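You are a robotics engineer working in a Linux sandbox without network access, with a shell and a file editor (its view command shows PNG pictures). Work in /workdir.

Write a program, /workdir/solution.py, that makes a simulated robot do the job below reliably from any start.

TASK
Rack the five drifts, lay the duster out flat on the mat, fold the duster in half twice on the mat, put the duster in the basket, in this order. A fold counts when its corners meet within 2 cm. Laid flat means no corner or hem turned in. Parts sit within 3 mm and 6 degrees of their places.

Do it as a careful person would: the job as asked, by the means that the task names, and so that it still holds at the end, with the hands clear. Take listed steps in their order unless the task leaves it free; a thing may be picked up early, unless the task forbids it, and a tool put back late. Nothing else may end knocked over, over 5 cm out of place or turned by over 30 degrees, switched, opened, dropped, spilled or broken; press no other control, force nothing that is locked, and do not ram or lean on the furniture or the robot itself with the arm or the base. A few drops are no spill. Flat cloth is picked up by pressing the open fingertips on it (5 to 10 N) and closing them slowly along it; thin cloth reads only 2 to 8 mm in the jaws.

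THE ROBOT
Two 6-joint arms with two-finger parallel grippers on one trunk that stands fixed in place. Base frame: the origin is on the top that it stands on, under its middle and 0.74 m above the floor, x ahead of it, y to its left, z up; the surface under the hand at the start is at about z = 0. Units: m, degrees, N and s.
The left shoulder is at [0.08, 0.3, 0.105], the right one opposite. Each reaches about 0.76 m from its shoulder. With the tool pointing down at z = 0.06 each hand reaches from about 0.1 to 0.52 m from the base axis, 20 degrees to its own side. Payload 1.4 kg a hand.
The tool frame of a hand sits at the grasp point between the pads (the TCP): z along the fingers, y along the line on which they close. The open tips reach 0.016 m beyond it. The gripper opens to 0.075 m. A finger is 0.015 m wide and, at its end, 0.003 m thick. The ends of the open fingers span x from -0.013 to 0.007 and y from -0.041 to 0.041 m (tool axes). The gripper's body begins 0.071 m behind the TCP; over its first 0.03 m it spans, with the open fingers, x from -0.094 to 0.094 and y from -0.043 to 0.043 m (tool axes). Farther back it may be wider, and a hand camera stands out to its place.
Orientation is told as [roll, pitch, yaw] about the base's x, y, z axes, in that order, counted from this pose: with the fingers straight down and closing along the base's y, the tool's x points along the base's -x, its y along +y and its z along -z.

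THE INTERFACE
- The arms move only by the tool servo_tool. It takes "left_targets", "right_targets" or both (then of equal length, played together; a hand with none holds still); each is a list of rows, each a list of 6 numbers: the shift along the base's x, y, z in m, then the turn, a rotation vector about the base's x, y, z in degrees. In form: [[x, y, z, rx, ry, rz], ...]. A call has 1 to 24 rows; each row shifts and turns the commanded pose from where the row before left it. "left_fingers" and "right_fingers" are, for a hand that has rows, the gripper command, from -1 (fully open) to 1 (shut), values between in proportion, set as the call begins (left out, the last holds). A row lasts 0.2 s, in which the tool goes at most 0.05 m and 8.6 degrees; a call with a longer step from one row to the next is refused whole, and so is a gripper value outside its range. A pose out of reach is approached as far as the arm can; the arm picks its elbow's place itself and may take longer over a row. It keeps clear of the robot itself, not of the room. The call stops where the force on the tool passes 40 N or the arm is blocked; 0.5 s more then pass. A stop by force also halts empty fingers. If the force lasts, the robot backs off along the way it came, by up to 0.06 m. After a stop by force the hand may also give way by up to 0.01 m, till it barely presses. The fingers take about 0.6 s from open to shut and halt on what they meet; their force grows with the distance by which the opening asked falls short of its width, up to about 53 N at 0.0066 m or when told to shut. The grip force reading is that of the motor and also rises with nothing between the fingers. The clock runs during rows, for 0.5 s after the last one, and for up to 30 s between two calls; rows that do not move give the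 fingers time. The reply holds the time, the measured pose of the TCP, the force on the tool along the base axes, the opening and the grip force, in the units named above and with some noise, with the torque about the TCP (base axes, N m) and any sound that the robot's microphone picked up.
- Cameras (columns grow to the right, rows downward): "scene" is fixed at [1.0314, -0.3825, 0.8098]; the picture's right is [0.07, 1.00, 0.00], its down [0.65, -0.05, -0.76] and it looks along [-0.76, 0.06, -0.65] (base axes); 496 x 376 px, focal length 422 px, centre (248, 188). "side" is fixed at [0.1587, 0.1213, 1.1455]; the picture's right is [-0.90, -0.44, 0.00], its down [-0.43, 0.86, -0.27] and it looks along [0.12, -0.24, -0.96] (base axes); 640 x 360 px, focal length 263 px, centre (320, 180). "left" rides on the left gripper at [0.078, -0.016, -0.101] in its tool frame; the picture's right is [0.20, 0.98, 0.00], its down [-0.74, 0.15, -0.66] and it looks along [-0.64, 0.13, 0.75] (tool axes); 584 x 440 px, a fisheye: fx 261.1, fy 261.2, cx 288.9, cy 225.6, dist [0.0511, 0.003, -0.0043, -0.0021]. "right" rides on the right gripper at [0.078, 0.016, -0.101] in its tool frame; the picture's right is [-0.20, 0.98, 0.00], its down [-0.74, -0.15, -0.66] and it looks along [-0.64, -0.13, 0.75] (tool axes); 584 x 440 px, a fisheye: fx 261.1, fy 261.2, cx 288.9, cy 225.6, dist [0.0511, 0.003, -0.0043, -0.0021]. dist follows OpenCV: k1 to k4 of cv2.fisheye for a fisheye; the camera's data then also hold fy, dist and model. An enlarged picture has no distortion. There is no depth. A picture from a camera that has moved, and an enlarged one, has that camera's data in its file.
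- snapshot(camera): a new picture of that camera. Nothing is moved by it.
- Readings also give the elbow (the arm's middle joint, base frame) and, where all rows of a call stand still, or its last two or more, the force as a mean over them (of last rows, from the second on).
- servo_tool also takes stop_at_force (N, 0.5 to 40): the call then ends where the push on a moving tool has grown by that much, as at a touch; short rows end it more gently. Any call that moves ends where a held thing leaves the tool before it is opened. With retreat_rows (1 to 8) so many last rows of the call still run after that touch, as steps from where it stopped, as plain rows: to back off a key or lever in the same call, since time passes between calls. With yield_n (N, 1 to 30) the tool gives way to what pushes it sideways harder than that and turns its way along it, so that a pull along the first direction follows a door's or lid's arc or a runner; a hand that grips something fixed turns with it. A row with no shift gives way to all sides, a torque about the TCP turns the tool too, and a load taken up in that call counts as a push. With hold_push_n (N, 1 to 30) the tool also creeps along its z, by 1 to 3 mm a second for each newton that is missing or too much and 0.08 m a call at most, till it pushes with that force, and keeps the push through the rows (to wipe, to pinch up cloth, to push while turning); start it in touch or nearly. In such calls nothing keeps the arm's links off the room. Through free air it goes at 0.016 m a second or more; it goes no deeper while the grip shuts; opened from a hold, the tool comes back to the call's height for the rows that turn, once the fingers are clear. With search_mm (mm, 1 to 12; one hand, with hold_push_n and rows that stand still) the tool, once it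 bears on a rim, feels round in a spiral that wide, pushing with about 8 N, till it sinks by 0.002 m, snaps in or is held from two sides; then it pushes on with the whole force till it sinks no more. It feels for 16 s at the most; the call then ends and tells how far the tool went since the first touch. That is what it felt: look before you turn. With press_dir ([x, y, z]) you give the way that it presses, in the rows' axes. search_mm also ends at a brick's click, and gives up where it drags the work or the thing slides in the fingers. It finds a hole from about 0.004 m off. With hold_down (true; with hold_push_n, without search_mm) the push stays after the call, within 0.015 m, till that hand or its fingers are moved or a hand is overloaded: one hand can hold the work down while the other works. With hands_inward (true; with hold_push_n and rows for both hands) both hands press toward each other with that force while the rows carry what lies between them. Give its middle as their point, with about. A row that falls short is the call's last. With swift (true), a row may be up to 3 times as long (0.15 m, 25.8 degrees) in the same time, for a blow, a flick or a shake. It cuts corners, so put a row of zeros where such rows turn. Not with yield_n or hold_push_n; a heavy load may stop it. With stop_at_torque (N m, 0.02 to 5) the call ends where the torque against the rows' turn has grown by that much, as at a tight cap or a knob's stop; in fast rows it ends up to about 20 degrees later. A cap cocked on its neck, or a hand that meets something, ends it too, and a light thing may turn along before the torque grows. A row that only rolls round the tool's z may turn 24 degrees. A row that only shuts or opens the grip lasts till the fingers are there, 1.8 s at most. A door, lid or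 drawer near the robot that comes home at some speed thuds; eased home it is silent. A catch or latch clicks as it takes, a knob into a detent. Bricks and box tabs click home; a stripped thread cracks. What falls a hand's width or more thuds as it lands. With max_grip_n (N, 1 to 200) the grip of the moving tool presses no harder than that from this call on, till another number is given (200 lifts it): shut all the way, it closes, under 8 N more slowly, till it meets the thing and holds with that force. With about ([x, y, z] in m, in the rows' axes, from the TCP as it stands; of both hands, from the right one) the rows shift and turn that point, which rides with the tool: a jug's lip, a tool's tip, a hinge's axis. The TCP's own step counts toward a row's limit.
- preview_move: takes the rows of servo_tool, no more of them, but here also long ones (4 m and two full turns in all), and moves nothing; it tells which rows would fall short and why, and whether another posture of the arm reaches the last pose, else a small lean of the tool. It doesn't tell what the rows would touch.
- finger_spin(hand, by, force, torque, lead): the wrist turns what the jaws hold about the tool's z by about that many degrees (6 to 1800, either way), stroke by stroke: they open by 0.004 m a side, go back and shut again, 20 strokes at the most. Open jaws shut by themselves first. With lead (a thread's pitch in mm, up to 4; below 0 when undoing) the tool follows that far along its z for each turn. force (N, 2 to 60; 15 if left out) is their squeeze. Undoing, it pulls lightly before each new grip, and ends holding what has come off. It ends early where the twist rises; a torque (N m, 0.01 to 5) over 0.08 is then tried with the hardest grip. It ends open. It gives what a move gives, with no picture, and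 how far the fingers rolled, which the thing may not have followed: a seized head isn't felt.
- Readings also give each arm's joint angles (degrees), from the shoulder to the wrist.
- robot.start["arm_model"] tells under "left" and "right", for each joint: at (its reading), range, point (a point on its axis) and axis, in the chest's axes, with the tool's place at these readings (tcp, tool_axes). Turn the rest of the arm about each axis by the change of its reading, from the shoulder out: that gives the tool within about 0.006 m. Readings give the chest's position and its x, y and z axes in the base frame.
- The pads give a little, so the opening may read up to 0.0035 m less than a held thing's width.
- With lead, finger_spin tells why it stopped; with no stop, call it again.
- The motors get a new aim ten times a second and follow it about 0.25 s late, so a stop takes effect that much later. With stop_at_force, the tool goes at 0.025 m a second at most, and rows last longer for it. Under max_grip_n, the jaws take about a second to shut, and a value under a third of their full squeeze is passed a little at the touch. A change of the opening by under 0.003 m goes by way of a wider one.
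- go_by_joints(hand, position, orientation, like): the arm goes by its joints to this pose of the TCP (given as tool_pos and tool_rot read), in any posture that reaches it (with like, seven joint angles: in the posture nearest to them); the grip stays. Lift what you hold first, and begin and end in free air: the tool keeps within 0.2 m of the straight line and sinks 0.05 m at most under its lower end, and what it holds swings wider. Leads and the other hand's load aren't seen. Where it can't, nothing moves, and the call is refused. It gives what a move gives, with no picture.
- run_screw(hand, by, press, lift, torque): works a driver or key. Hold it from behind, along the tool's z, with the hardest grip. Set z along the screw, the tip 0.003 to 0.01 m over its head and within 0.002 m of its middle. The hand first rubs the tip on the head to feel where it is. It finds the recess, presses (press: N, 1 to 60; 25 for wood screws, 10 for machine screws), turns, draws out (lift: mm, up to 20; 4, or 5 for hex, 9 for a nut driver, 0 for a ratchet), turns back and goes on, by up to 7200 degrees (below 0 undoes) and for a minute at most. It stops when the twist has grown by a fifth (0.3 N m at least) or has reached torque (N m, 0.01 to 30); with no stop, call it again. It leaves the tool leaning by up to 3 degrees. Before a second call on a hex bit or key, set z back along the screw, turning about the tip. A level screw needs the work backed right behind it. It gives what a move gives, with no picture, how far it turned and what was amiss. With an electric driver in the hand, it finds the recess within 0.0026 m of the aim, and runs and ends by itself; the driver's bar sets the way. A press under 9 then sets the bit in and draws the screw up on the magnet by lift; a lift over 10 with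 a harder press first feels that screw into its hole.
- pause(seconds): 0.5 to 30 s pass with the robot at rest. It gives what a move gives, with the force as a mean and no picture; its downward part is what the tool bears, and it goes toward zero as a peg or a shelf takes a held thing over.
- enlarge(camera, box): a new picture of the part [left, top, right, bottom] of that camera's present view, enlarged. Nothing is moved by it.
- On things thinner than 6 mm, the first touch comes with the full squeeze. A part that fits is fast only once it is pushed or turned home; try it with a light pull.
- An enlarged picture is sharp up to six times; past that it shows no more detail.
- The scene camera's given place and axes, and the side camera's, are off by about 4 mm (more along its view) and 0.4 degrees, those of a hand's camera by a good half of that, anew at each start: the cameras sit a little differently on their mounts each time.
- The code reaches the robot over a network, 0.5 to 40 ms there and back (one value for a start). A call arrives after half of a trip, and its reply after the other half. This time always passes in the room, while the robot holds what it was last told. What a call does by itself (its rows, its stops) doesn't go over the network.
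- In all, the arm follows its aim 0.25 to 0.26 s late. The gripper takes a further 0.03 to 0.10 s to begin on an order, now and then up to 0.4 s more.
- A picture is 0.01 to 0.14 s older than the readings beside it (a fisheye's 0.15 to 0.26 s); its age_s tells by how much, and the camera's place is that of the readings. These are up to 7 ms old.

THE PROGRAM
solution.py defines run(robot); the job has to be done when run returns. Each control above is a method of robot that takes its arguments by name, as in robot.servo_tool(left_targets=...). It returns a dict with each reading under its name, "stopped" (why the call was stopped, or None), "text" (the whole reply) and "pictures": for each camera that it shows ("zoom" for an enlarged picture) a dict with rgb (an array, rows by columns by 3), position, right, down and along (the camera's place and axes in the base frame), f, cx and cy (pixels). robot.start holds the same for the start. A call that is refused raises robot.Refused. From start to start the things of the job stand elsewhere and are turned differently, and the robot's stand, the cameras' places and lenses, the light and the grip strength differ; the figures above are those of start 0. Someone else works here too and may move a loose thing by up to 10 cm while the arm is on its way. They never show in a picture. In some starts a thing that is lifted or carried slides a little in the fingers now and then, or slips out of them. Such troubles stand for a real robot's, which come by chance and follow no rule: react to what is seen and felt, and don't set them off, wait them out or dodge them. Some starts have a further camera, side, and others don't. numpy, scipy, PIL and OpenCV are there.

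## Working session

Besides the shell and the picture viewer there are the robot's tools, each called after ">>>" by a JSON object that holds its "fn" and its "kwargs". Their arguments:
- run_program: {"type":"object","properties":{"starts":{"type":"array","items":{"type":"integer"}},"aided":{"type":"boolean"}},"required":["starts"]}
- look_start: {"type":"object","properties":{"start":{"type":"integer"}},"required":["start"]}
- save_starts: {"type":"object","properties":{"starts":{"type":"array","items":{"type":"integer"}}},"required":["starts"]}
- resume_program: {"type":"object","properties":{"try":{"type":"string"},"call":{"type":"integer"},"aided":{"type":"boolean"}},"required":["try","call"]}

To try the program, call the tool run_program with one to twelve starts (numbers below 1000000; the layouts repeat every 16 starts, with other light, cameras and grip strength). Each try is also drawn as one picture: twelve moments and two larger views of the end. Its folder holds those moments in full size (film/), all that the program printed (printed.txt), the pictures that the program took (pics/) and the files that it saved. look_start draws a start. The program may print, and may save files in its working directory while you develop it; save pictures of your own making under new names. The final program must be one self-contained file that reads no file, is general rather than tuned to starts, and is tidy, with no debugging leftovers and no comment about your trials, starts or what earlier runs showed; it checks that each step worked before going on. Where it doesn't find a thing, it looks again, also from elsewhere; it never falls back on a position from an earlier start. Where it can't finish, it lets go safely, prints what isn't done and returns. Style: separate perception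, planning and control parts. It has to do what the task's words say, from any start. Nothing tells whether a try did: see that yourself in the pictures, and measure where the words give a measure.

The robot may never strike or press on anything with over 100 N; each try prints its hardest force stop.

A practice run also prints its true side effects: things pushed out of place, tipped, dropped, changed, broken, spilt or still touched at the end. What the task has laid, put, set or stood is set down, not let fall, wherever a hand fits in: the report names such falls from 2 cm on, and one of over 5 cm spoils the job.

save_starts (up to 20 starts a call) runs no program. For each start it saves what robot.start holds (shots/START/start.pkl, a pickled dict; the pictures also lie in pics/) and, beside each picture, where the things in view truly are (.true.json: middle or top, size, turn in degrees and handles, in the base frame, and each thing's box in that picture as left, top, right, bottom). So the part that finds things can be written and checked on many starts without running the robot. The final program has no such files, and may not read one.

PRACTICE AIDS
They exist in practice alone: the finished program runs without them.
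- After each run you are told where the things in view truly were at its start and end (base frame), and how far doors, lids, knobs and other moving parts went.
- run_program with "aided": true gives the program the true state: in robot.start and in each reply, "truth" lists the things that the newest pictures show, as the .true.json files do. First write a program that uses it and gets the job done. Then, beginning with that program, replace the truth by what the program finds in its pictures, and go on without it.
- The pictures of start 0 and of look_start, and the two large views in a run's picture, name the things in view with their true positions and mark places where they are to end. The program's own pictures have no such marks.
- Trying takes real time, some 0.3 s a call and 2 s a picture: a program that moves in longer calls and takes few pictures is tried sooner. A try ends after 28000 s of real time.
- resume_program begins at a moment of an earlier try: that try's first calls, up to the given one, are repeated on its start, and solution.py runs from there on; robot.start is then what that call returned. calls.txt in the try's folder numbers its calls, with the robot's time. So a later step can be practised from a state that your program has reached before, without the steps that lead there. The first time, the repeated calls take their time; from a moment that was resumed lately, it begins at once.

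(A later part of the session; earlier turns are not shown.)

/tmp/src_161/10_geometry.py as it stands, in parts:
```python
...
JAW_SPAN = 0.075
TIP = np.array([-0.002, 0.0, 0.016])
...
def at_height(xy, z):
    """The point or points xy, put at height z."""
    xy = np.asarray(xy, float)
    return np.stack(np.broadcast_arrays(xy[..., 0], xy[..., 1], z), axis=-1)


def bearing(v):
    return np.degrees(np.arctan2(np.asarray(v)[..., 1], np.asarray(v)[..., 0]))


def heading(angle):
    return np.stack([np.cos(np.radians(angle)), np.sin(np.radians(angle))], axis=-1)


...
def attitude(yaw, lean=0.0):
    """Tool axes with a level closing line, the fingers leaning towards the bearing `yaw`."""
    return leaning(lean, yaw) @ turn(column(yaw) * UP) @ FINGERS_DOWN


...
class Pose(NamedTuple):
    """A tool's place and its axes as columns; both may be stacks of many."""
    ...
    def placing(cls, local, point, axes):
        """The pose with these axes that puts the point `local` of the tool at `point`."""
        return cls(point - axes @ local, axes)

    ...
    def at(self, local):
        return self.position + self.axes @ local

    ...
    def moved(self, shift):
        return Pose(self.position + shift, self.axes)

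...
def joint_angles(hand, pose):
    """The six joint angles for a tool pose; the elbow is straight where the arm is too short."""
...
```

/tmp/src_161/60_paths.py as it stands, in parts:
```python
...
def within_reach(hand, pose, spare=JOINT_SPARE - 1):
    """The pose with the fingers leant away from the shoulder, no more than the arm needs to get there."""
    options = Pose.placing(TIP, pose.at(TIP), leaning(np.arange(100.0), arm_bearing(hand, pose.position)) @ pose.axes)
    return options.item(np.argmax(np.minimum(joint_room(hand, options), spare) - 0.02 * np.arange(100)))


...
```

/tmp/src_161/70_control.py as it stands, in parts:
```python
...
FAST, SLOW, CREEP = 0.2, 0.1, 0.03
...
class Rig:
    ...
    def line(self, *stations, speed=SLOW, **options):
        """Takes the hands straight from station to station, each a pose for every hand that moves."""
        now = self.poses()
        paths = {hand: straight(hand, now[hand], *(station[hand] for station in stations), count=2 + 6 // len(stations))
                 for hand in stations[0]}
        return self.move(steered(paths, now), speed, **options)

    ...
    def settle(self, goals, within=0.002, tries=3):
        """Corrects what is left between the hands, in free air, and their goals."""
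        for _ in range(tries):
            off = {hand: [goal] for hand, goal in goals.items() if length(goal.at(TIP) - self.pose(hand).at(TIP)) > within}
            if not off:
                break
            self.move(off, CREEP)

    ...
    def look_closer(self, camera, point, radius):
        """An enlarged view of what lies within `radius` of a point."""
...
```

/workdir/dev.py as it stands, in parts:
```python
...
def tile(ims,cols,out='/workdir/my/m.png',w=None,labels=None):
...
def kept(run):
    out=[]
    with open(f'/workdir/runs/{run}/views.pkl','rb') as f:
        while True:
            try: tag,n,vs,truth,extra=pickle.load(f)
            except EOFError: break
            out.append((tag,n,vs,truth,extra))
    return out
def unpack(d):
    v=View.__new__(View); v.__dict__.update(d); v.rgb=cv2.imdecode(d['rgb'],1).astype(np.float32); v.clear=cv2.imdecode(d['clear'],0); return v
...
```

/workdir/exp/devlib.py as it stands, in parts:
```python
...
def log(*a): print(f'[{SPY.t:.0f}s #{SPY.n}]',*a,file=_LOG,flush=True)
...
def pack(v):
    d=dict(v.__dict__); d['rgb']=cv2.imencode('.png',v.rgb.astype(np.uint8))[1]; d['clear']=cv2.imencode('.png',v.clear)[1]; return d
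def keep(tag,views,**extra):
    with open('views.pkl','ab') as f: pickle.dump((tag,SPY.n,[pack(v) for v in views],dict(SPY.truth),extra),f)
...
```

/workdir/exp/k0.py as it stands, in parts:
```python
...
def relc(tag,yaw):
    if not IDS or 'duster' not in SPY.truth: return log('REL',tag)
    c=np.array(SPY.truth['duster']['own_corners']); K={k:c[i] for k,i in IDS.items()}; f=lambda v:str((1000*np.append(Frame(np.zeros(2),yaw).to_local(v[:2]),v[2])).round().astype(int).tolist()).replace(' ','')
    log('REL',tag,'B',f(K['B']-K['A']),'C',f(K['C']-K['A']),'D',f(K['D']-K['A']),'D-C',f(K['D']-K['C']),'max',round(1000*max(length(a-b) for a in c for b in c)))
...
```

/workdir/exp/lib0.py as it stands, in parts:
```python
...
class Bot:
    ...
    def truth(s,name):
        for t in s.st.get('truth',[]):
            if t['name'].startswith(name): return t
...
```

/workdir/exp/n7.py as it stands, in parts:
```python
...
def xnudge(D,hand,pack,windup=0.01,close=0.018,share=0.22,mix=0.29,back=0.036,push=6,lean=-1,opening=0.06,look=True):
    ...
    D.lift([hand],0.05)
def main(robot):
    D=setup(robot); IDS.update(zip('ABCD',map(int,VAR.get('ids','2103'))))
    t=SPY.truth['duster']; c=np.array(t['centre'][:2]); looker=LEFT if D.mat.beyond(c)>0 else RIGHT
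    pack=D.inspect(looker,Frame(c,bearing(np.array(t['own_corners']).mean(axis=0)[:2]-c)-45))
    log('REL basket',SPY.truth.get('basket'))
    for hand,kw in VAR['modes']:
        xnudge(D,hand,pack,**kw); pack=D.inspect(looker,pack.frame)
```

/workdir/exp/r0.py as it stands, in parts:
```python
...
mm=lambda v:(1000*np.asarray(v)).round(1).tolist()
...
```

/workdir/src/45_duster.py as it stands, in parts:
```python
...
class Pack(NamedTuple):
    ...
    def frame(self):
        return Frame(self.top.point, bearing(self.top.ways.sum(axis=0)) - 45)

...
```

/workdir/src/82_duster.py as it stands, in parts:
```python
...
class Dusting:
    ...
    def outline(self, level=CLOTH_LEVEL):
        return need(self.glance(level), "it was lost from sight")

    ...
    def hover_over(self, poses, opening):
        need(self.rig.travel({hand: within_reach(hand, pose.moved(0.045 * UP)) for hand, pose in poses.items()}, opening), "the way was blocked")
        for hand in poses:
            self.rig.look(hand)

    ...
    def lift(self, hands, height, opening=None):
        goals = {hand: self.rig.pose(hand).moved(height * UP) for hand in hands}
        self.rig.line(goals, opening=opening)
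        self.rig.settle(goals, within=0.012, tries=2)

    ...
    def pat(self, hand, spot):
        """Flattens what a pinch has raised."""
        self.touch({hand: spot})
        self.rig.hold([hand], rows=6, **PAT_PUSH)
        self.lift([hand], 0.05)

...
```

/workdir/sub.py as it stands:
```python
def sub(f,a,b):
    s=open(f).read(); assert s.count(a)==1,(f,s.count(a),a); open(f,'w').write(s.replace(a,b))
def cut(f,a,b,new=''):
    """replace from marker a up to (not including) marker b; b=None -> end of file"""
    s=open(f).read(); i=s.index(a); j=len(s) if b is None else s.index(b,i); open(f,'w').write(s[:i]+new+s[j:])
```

View /workdir/my/m.png

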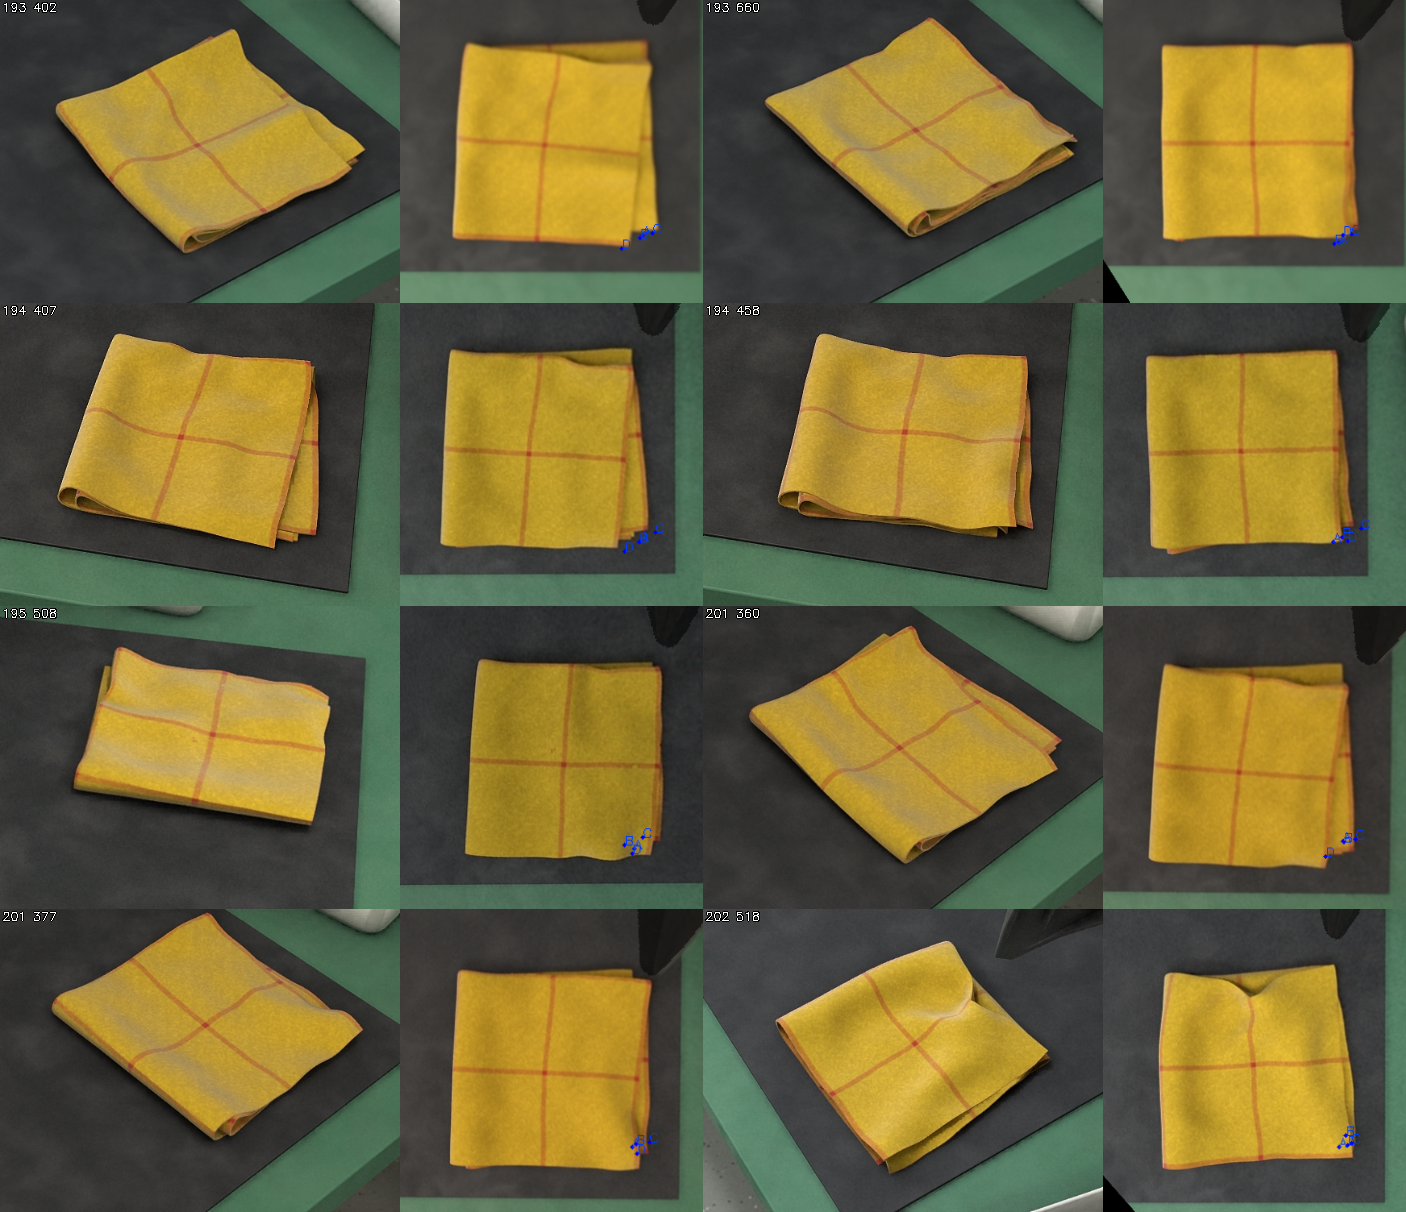

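```bash
cd /workdir && python3 - <<'E'
from sub import *
sub('exp/n7.py','def main(robot):','''def xsweep(D,hand,pack,z=0.011,side=0.045,opening=0.04,start=0.02,end=0.1,way=0):
    rig=D.rig; a,b=pack.top.ways; out=heading(bearing(-a)+way)
    p=pack.top.point-start*a+side*b
    options=(Pose.placing(TIP,at_height(p,z),attitude(bearing(a)+s)) for s in (0,180))
    pose=within_reach(hand,min(options,key=lambda pose:abs(joint_angles(hand,pose)[5])))
    D.hover_over({hand:pose},JAW_SPAN); rig.line({hand:pose},opening=opening); rig.settle({hand:pose})
    def note(tag):
        keep('n',[rig.look_closer('scene',at_height(pack.outline.middle,0.01),0.12)]); relc(f'{tag} {mm(rig.pose(hand).at(TIP))}',pack.frame.yaw)
    note('down')
    rig.line({hand:pose.moved(at_height((end-start)*out,0.0))},speed=2*CREEP); note('swept')
    D.lift([hand],0.05)
def xpat(D,hand,pack,back=0.062,side=0.06):
    a,b=pack.top.ways; D.pat(hand,pack.top.point-back*a+side*b)
def main(robot):''')
sub('exp/n7.py',"xnudge(D,hand,pack,**kw);","globals()['x'+kw.pop('do','nudge')](D,hand,pack,**kw);")
sub('exp/n7.py',"    log('REL basket',SPY.truth.get('basket'))\n","")
E
./var n7 "modes=[('left',dict(do='pat')),('left',dict(do='pat',side=0.01)),('left',dict(windup=0,close=0.016,share=0,mix=1.1,back=0.06,look=False))]"
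```

```text
(no output)
```

>>> {"fn": "resume_program", "kwargs": {"try": "158_start184", "call": 451, "aided": true}}

```text
start 184: the program ran to its end; ended at 690 s after 55 calls; force stops 0; side effects: none; picture: runs/163_start184/film.png
truly, at the start (base frame, m): red bearing drift middle [0.335, -0.569, 0.025], turned -78.0 degrees; purple bearing drift middle [0.354, -0.695, 0.025], turned -18.0 degrees; blue bearing drift middle [0.277, -0.449, 0.028], turned -157.0 degrees; green bearing drift middle [0.41, -0.701, 0.025], turned 49.0 degrees; orange bearing drift middle [0.33, -0.614, 0.025], turned -172.0 degrees; duster middle [0.234, -0.252, 0.028], its own corners [[0.201, -0.309, 0.004], [0.139, -0.246, 0.004], [0.286, -0.221, 0.004], [0.314, -0.307, 0.004]], 20% lying open; mat top [0.22, -0.3, 0.003], turned 90.0 degrees; cloth basket top [0.259, 0.119, 0.004], turned 99.0 degrees; basket middle [0.259, 0.119, 0.02], turned 99.0 degrees; clipboard middle [-0.105, -0.72, 0.009], turned 176.0 degrees
truly, at the end (base frame, m): red bearing drift middle [0.227, -0.683, 0.033], turned 176.0 degrees; purple bearing drift middle [0.227, -0.635, 0.033], turned -31.0 degrees; blue bearing drift middle [0.227, -0.587, 0.033], turned -106.0 degrees; green bearing drift middle [0.175, -0.663, 0.033], turned 26.0 degrees; orange bearing drift middle [0.175, -0.607, 0.033], turned 167.0 degrees; duster middle [0.267, 0.133, 0.01], its own corners [[0.352, 0.064, 0.005], [0.339, 0.063, 0.006], [0.335, 0.06, 0.005], [0.336, 0.057, 0.007]], 26% lying open; mat top [0.22, -0.3, 0.003], turned 90.0 degrees; cloth basket top [0.259, 0.119, 0.004], turned 99.0 degrees; basket middle [0.259, 0.119, 0.02], turned 99.0 degrees
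real 90 cpu 6
```

```bash
cd /workdir && ./rl 4 400 | grep -v press; python3 - <<'E'
from dev import *
r=sorted(glob.glob('runs/*_start*'))[-1][5:]
K=kept(r); tile([unpack(vs[k]).rgb for k in (0,-1) for t,n,vs,tr,ex in K],len(K),w=400)
E
```

```text
10:35:08
#9] basket gap 20 sb -4 B [-4,3,1] C [-5,17,0] D [4,1,2] D-C [9,-17,2] max 19
#23] basket gap 22 sb 6 B [-4,3,1] C [-5,17,0] D [4,1,2] D-C [9,-16,2] max 18
#36] basket gap 19 sb 7 B [-3,4,1] C [-4,18,0] D [5,1,1] D-C [9,-17,1] max 19
#36] nudge left [0.0, 14.5] [40.0, 30.0, 91.0, 59.0, 89.0, -5.0]
#43] down 0 F [1.3, -1.2, 7.8] tilt -1.0 B [-3,3,1] C [-4,17,0] D [4,1,1] D-C [8,-16,1] max 17
#45] wound -0 F [0.6, -0.7, 6.5] tilt -1.0 B [-3,3,1] C [-4,17,0] D [4,0,1] D-C [8,-17,1] max 18
#47] step -2 F [1.1, -0.8, 6.8] tilt -1.6 B [-3,3,1] C [-4,17,0] D [4,1,1] D-C [8,-16,1] max 17
#49] step -2 F [-0.5, -0.1, 6.4] tilt -1.8 B [-3,4,1] C [-4,17,8] D [2,2,2] D-C [6,-15,-6] max 19
#55] basket gap 18 sb 6 B [-3,4,1] C [-5,17,0] D [3,1,2] D-C [8,-16,2] max 18
#55] SAY real 90 cpu 6
```

View /workdir/my/m.png

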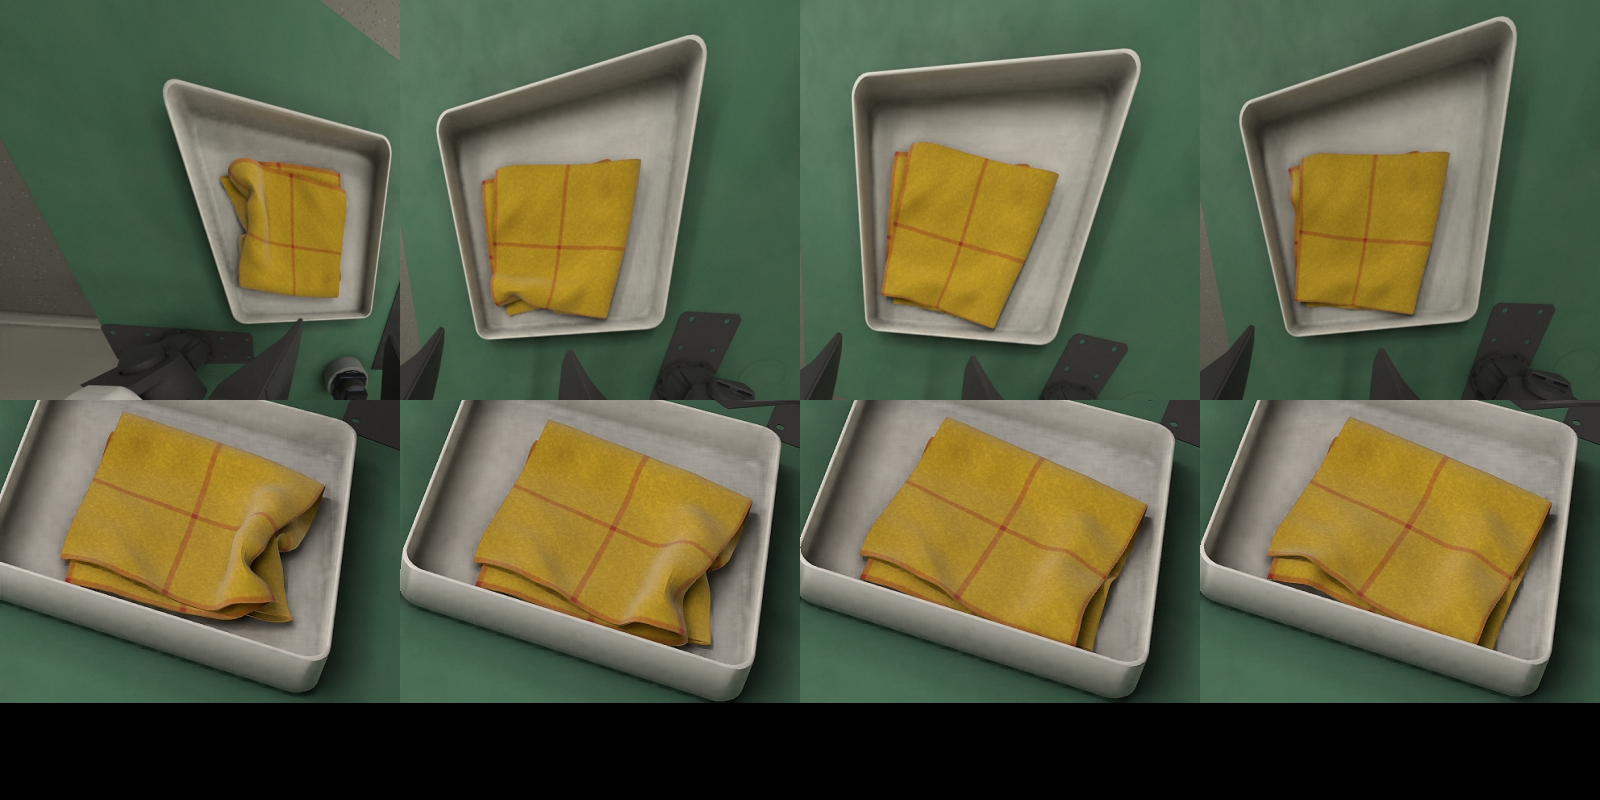

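```bash
cd /workdir; wc -l src/*.py; cat src/82_duster.py
```

```text
   240 src/10_geometry.py
   150 src/20_views.py
   241 src/30_mat.py
   206 src/40_drifts.py
   299 src/45_duster.py
   136 src/60_paths.py
   110 src/62_drift_plans.py
   335 src/64_cloth_plans.py
   195 src/70_control.py
   163 src/80_racking.py
   338 src/82_duster.py
    24 src/90_run.py
  2437 total


# ======================================================================================
# The job: the duster
# ======================================================================================

PINCH_PUSH = {"hold_push_n": 8, "press_dir": [0, 0, -1]}
PAT_PUSH = {"hold_push_n": 6, "press_dir": [0, 0, -1]}
STROKE_STOOP = {RIGHT: 1.0, LEFT: 2.4}
SCOOP_WINDUP, NUDGE_WINDUP = 0.013, 0.01
FOUR_LAYERS = 0.0025, 0.0055
CLOSE_GAP, WIDEST_GAP = 0.0135, 0.0175
CARRY = 0.14
TUCK_HEIGHT = 0.017
MOST_ATTEMPTS, MOST_PACKS, MOST_MOVES = 14, 5, 60


class Dusting:
    """Lays the duster flat on the mat, folds it twice and puts it in the basket."""

    def __init__(self, rig, mat, rack):
        self.rig, self.mat, self.rack = rig, mat, rack
        mat.neighbours = racked_heads(rack)
        self.random = np.random.default_rng(0)
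        self.views, self.basket = [], None
        self.holding, self.history, self.flaws = set(), ["start"], []

    def run(self):
        for _ in range(MOST_ATTEMPTS):
            self.flaws = []
            try:
                self.stow(self.take_up(self.fold_again(self.fold(self.flatten()))))
            except Mishap as mishap:
                self.recover_from(mishap)
                continue
            if self.flaws:
                raise GiveUp(f"the duster is in the basket, but {self.flaws[-1]}")
            return
        raise GiveUp("the duster would not stay folded")

    def insist(self, condition, flaw):
        """Has the duster folded anew unless the condition holds; after many foldings the flaw is only noted."""
        need(condition or self.history.count("second fold") >= MOST_PACKS, flaw)
        if not condition:
            self.flaws.append(flaw)

    def recover_from(self, mishap):
        print(f"The duster: {mishap}.")
        self.free_hands()

    # ---------------------------------------------------------------- looking

    def glance(self, level=CLOTH_LEVEL, reach=0.25):
        """The duster's outline as the cameras show it from where they are, or None."""
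        middle = at_height(self.mat.frame.centre + [0.04, reach - 0.25], 0.0)
        self.views = [self.rig.look_closer(camera, middle, reach) for camera in self.rig.fixed]
        self.views += [self.rig.look(hand) for hand in HANDS if self.rig.pose(hand).at(TIP)[2] > 0.06]
        return find_duster(self.views, self.mat, self.rack, level)

    def outline(self, level=CLOTH_LEVEL):
        return need(self.glance(level), "it was lost from sight")

    def survey(self, level=CLOTH_LEVEL):
        """Finds the basket and the duster's outline, with both hands out of the way."""
        rig = self.rig
        for left, right, reach in ((lookout(LEFT, self.mat), lookout(RIGHT, self.mat), 0.25),
                                   (overlooking(LEFT, 20), overlooking(RIGHT, 35), 0.42),
                                   (lookout(LEFT, self.mat), overlooking(RIGHT, -30), 0.42)):
            rig.withdraw({LEFT: left, RIGHT: right})
            outline = self.glance(level, reach)
            self.basket = find_basket(self.views + list(map(rig.look, rig.fixed)), self.mat)
            if self.basket and outline and outline.tips and (reach > 0.25 or self.mat.beyond(outline.middle) < 0):
                return outline
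        raise GiveUp("the duster was not found" if self.basket else "the basket was not found")

    def inspect(self, hand, frame):
        """The pack that lies about at this frame, as the hand's camera shows it from above."""
        rig, aside = self.rig, overlooking(LEFT, 45) if hand == RIGHT else lookout(RIGHT, self.mat)
        rig.withdraw({hand: inspecting(hand, frame.centre, aside), OTHER[hand]: aside})
        self.views = [rig.look_closer(camera, at_height(frame.centre, 0.0), 0.14) for camera in (*rig.fixed, hand)]
        return need(find_pack(find_duster(self.views[-1:], self.mat, self.rack, FOLDED_LEVEL), frame.yaw), "it does not lie folded")

    def check_unmoved(self, outline):
        view = self.rig.look_closer(next(iter(self.rig.fixed)), at_height(outline.middle, 0.0), 0.28)
        need(not has_moved(self.views[0], view, self.mat), "it is not where it was")

    # ---------------------------------------------------------------- handling

    def holds(self, hand):
        return 0.0004 < self.rig.opening(hand) < 0.02

    def hover_over(self, poses, opening):
        need(self.rig.travel({hand: within_reach(hand, pose.moved(0.045 * UP)) for hand, pose in poses.items()}, opening), "the way was blocked")
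        for hand in poses:
            self.rig.look(hand)

    def touch_down(self, poses, opening=None):
        self.rig.line(shifted(poses, 0.015 * UP), opening=opening)
        self.rig.settle(shifted(poses, 0.013 * UP), within=0.003, tries=2)
        need(self.rig.line(shifted(poses, -0.004 * UP), speed=CREEP, free=False), "the hand did not get down to it")

    def shut_on_cloth(self, hands):
        """Presses the open fingertips down and shuts them along the cloth."""
        self.rig.hold(hands, rows=5, **PINCH_PUSH)
        self.rig.hold(hands, rows=6, opening=0.0, **PINCH_PUSH)
        self.holding.update(hands)
        self.lift(hands, 0.025, opening=0.0)

    def lift(self, hands, height, opening=None):
        goals = {hand: self.rig.pose(hand).moved(height * UP) for hand in hands}
        self.rig.line(goals, opening=opening)
        self.rig.settle(goals, within=0.012, tries=2)

    def centre_on_line(self, poses):
        """Sets the open fingertips down anew until a line of the check runs midway between them."""
        rig = self.rig
        for _ in range(4):
            offsets = {hand: line_offset(rig.look_closer(hand, rig.pose(hand).at(TIP), 0.05), rig.pose(hand), rig.opening(hand))
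                       for hand in poses}
            poses = {hand: pose.moved(offsets[hand] * pose.axes[:, 1]) for hand, pose in poses.items() if abs(offsets[hand]) > 0.002}
            if not poses:
                return
            self.touch_down(poses)

    def pinch(self, grips, outline, on_line=False):
        """Takes hold of the cloth; a hand that misses tries once more, a little farther in."""
        self.hover_over({hand: grip.pose for hand, grip in grips.items()}, JAW_SPAN)
        self.check_unmoved(outline)
        for deeper in (0.0, 0.007):
            poses = {hand: grip.pose.moved(at_height(deeper * grip.tip.inward, 0.0)) for hand, grip in grips.items()}
            self.touch_down(poses, {hand: grips[hand].opening + deeper for hand in poses})
            if on_line:
                self.centre_on_line(poses)
            self.shut_on_cloth(poses)
            grips = {hand: grip for hand, grip in grips.items() if not self.holds(hand)}
            if not grips:
                return
        raise Mishap("the fingers missed it")

    def carry(self, *stretches):
        for stations in stretches:
            need(self.rig.line(*stations, speed=CARRY, opening=0.0), "the move was cut short")
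            need(all(map(self.holds, self.holding)), "it slipped out of the fingers")

    def release(self, hands, opening=0.05):
        """Opens the fingers just above the cloth and draws them back."""
        rig = self.rig
        poses = {hand: rig.pose(hand) for hand in hands}
        rig.hold(poses, rows=2, opening={hand: min(opening, 0.016 / (abs(pose.axes[2, 1]) + 1e-3)) for hand, pose in poses.items()})
        back = {hand: pose.moved(0.01 * UP - 0.025 * pose.axes[:, 2]) for hand, pose in poses.items()}
        rig.line(back, shifted(back, 0.03 * UP), speed=2 * CREEP)
        self.holding -= set(poses)

    def free_hands(self):
        """Lowers whatever the hands still hold onto the mat and opens them."""
        rig = self.rig
        self.holding = set(filter(self.holds, self.holding))
        tips = {hand: rig.pose(hand).at(TIP) for hand in self.holding}
        if not tips:
            return
        middle = np.mean(list(tips.values()), axis=0)
        if middle[2] > 0.07 or middle[0] > self.mat.table_rim - 0.05:
            for hand in set(HANDS) - self.holding:
                rig.travel({hand: lookout(hand, self.mat)}, opening=JAW_SPAN)
            above = shifted({hand: rig.pose(hand) for hand in tips}, max(0.12 - middle[2], 0.0) * UP)
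            rig.line(above, shifted(above, at_height(flat_place(self.mat) + [-0.01, 0.05] - middle[:2], 0.15 * (middle[2] < 0.12))))
        for z, speed in ((0.05, SLOW), (0.025, CREEP)):
            rig.line({hand: set_lower(hand, rig.pose(hand), z) for hand in tips}, speed=speed)
        self.release(tips)

    def touch(self, spots):
        poses = pressing({hand: at_height(spot, CLOTH_LEVEL) for hand, spot in spots.items()}, self.rig.poses())
        self.hover_over(poses, 0.01)
        self.touch_down(poses)

    def pat(self, hand, spot):
        """Flattens what a pinch has raised."""
        self.touch({hand: spot})
        self.rig.hold([hand], rows=6, **PAT_PUSH)
        self.lift([hand], 0.05)

    def bear_down(self, paths):
        """Leads the hands along their paths, a little below the height at which their fingertips have come to rest."""
        levels = {hand: self.rig.pose(hand).at(TIP)[2] for hand in paths}
        paths = {hand: [stooping(hand, pose.moved((levels[hand] - pose.at(TIP)[2]) * UP), STROKE_STOOP[hand]) for pose in path]
                 for hand, path in paths.items()}
        need(self.rig.move(paths, 2 * CREEP, free=False, onward=True), "the stroke was cut short")
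        return {hand: path[-1] for hand, path in paths.items()}

    def stroke(self, starts, ends):
        """Presses shut fingertips on the cloth and draws it along the mat, each hand from its start to its end.

        The soft wrists lag behind; they catch up as the fingers are slowly taken off.
        """
        rig = self.rig
        self.touch(starts)
        goals = pressing({hand: rig.pose(hand).at(TIP) + at_height(ends[hand] - starts[hand], 0.0) for hand in starts}, rig.poses())
        paths = steered({hand: [rig.pose(hand)] * 2 + straight(hand, rig.pose(hand), goal, count=9) for hand, goal in goals.items()}, rig.poses())
        for first, last in ((0, 1), (1, 4), (4, 7), (7, 10)):
            told = self.bear_down({hand: path[first:last + 1] for hand, path in paths.items()})
        rig.move({hand: [pose, stooping(hand, pose.moved(0.005 * UP), -2 * STROKE_STOOP[hand])] for hand, pose in told.items()},
                 CREEP / 5, free=False, onward=True)
        self.lift(starts, 0.05)

    def nudge(self, hand, pack):
        """Draws the pack's top layer over lower ones that stick out: one finger pins them, the other closes in.

        On the mat the hand goes along with that finger; on the basket's smooth floor this would only push the whole pack.
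        """
        rig, (pose, shift) = self.rig, nudging(hand, pack)
        on_mat = self.mat.beyond(pack.outline.middle) < 0
        self.hover_over({hand: pose}, JAW_SPAN)
        self.check_unmoved(pack.outline)
        self.touch_down({hand: pose}, NUDGE_OPENING)
        rig.hold([hand], rows=5, **PAT_PUSH)
        rig.hold([hand], rows=2, shift=on_mat * NUDGE_WINDUP * unit(shift), **PAT_PUSH)
        for share in (0.5, 1.0):
            rig.hold([hand], rows=2, opening=NUDGE_OPENING - share * length(shift), shift=on_mat * 0.22 * shift, **PAT_PUSH)
        self.lift([hand], 0.05)

    def scoop(self, pack):
        """Takes all the layers at the first crease: one finger stays put and pins them, the other turns them up against it."""
        rig, pose = self.rig, scooping(pack)
        inward = -unit(pose.axes[:2, 1])
        self.hover_over({RIGHT: pose}, JAW_SPAN)
        self.check_unmoved(pack.outline)
        self.touch_down({RIGHT: pose}, SCOOP_OPENING)
        pin = pose.at(TIP)[:2] @ inward + SCOOP_OPENING / 2
        rig.hold([RIGHT], rows=5, **PINCH_PUSH)
        rig.hold([RIGHT], rows=2, shift=SCOOP_WINDUP * inward, **PINCH_PUSH)
        for opening in np.linspace(SCOOP_OPENING, 0.029, 5)[1:]:
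            lag = pin - opening / 2 - rig.pose(RIGHT).at(TIP)[:2] @ inward
            rig.hold([RIGHT], opening=opening, shift=np.clip(lag, 0.003, 0.012) * inward, **PINCH_PUSH)
        self.shut_on_cloth([RIGHT])
        need(FOUR_LAYERS[0] < rig.opening(RIGHT) < FOUR_LAYERS[1], "the fingers did not take its four layers")

    # ---------------------------------------------------------------- the steps

    def let_hang(self):
        """Lets the held hem fall open over the table's rim, provided that enough lies on the table to bear it."""
        self.release([RIGHT])
        self.rig.travel({RIGHT: lookout(RIGHT, self.mat)}, opening=JAW_SPAN)
        outline = self.glance()
        need(outline and outline.area * np.mean(outline.cells[:, 0] < self.mat.table_rim - 0.12) > 0.11, "too little of it lies on the table")
        self.release([LEFT])

    def flatten(self):
        """Moves the duster until it lies flat on the mat. Returns its outline."""
        history, passed_over = self.history, np.full(2, np.inf)
        for _ in range(MOST_MOVES):
            outline = self.survey()
            try:
                move = turning_over(outline, history, self.mat)
                if not move and needs_drawing_back(outline, history, self.mat):
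                    history.append("back")
                    self.stroke(*drawing_back(outline, self.mat))
                    continue
                if (is_spread(outline) and lies_right_way(outline) and self.mat.beyond(outline.rim).max() <= MOST_OVERHANG
                        and (is_smooth(outline) or since(history, "edge", "fold").count("hem") > 1)):
                    return outline
                tip = tip_to_unfold(outline, history, self.mat) or tip_to_draw(outline, history, passed_over, self.mat, self.basket, self.random)
                move = move or next_laying(outline, history, self.mat) or drawing_out(tip, self.mat)
                history.append(move.kind)
                passed_over = move.grips[min(move.grips)].spot
                self.pinch(move.grips, outline)
                self.carry(*move.stretches)
                passed_over = self.rig.pose(min(move.grips)).at(TIP)[:2]
                if passed_over[0] > self.mat.table_rim:
                    self.let_hang()
                else:
                    self.release(move.grips)
            except Mishap as mishap:
                self.recover_from(mishap)
        raise GiveUp("the duster would not lie flat")

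    def fold(self, flat):
        """Folds the flat duster in half; the right hand keeps its hold on the crease. Returns the left open corner."""
        move = need(first_fold(flat, self.mat), "its middle was not found")
        self.history.append(move.kind)
        self.pinch(move.grips, flat, on_line=True)
        self.carry(*move.stretches)
        self.release([LEFT])
        self.rig.withdraw({LEFT: lookout(LEFT, self.mat)})
        outline = self.outline()
        need(layer_shift(outline) < 0.0075, "the first fold is not true")
        need(max(map(outline.height_at, (-45, 45))) < TUCK_HEIGHT, "a corner is tucked in")
        return open_corner(outline)

    def fold_again(self, corner):
        """Turns the right half over onto the left one, and lays it down anew until their corners meet. Returns the pack."""
        self.history.append("second fold")
        correction = np.zeros(2)
        for rise in (TURNING_OVER, TURNING_BACK, TURNING_BACK):
            for stations in second_fold(rise, corner, correction):
                self.carry(stations)
                self.rig.look(RIGHT)
                self.rig.settle(stations[-1], within=0.004, tries=1)
            miss = overshoot(self.outline(FOLDED_LEVEL), corner)
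            if length(miss) < 0.0075:
                break
            correction -= np.clip(0.65 * miss, -0.012, 0.012)
        self.release([RIGHT], 0.02)
        self.pat(RIGHT, corner.to_base([-0.02, -0.018]))
        pack = self.square_up(RIGHT, Frame(corner.to_base([-CHECK, -CHECK]), corner.yaw))
        self.insist(pack.gap_to(corner.centre) < 0.02, "its halves do not lie on each other")
        return pack

    def square_up(self, hand, frame):
        """Evens out the layers of the pack that lies about at this frame, and makes sure that it is true. Returns it."""
        pack = self.inspect(hand, frame)
        for most in (CLOSE_GAP, WIDEST_GAP - 0.001, WIDEST_GAP):
            if most < pack.gap < 0.045 and pack.outline.margins(pack.top).max() > 0.006:
                self.nudge(hand, pack)
                pack = self.inspect(hand, pack.frame)
        self.insist(pack.gap < WIDEST_GAP, "its corners do not meet")
        return pack

    def take_up(self, pack):
        """Takes hold of the pack. Returns it as it lay at that time."""
        for _ in range(3):
            try:
                self.scoop(pack)
                return pack
            except Mishap as mishap:
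                self.recover_from(mishap)
            pack = self.square_up(RIGHT, Frame(self.survey(FOLDED_LEVEL).middle, pack.frame.yaw))
        raise Mishap("it could not be picked up folded")

    def stow(self, pack):
        """Tows the pack into the basket and makes sure that it is still true."""
        rig, grip = self.rig, self.rig.pose(RIGHT)
        basket = need(find_basket(list(map(rig.look, (*rig.fixed, LEFT))), self.mat), "the basket was lost from sight")
        self.carry(stowing(grip, pack.top.corner.point, basket))
        turned = bearing(rig.pose(RIGHT).axes[:, 1]) - bearing(grip.axes[:, 1])
        self.release([RIGHT], 0.025)
        pack = self.square_up(LEFT, Frame(basket.frame.centre, pack.frame.yaw + turned))
        need(basket.beyond(pack.outline.rim).max() < 0.01, "it does not lie in the basket")
        self.insist(pack.setback < 0.0095, "its halves have slid apart")
```

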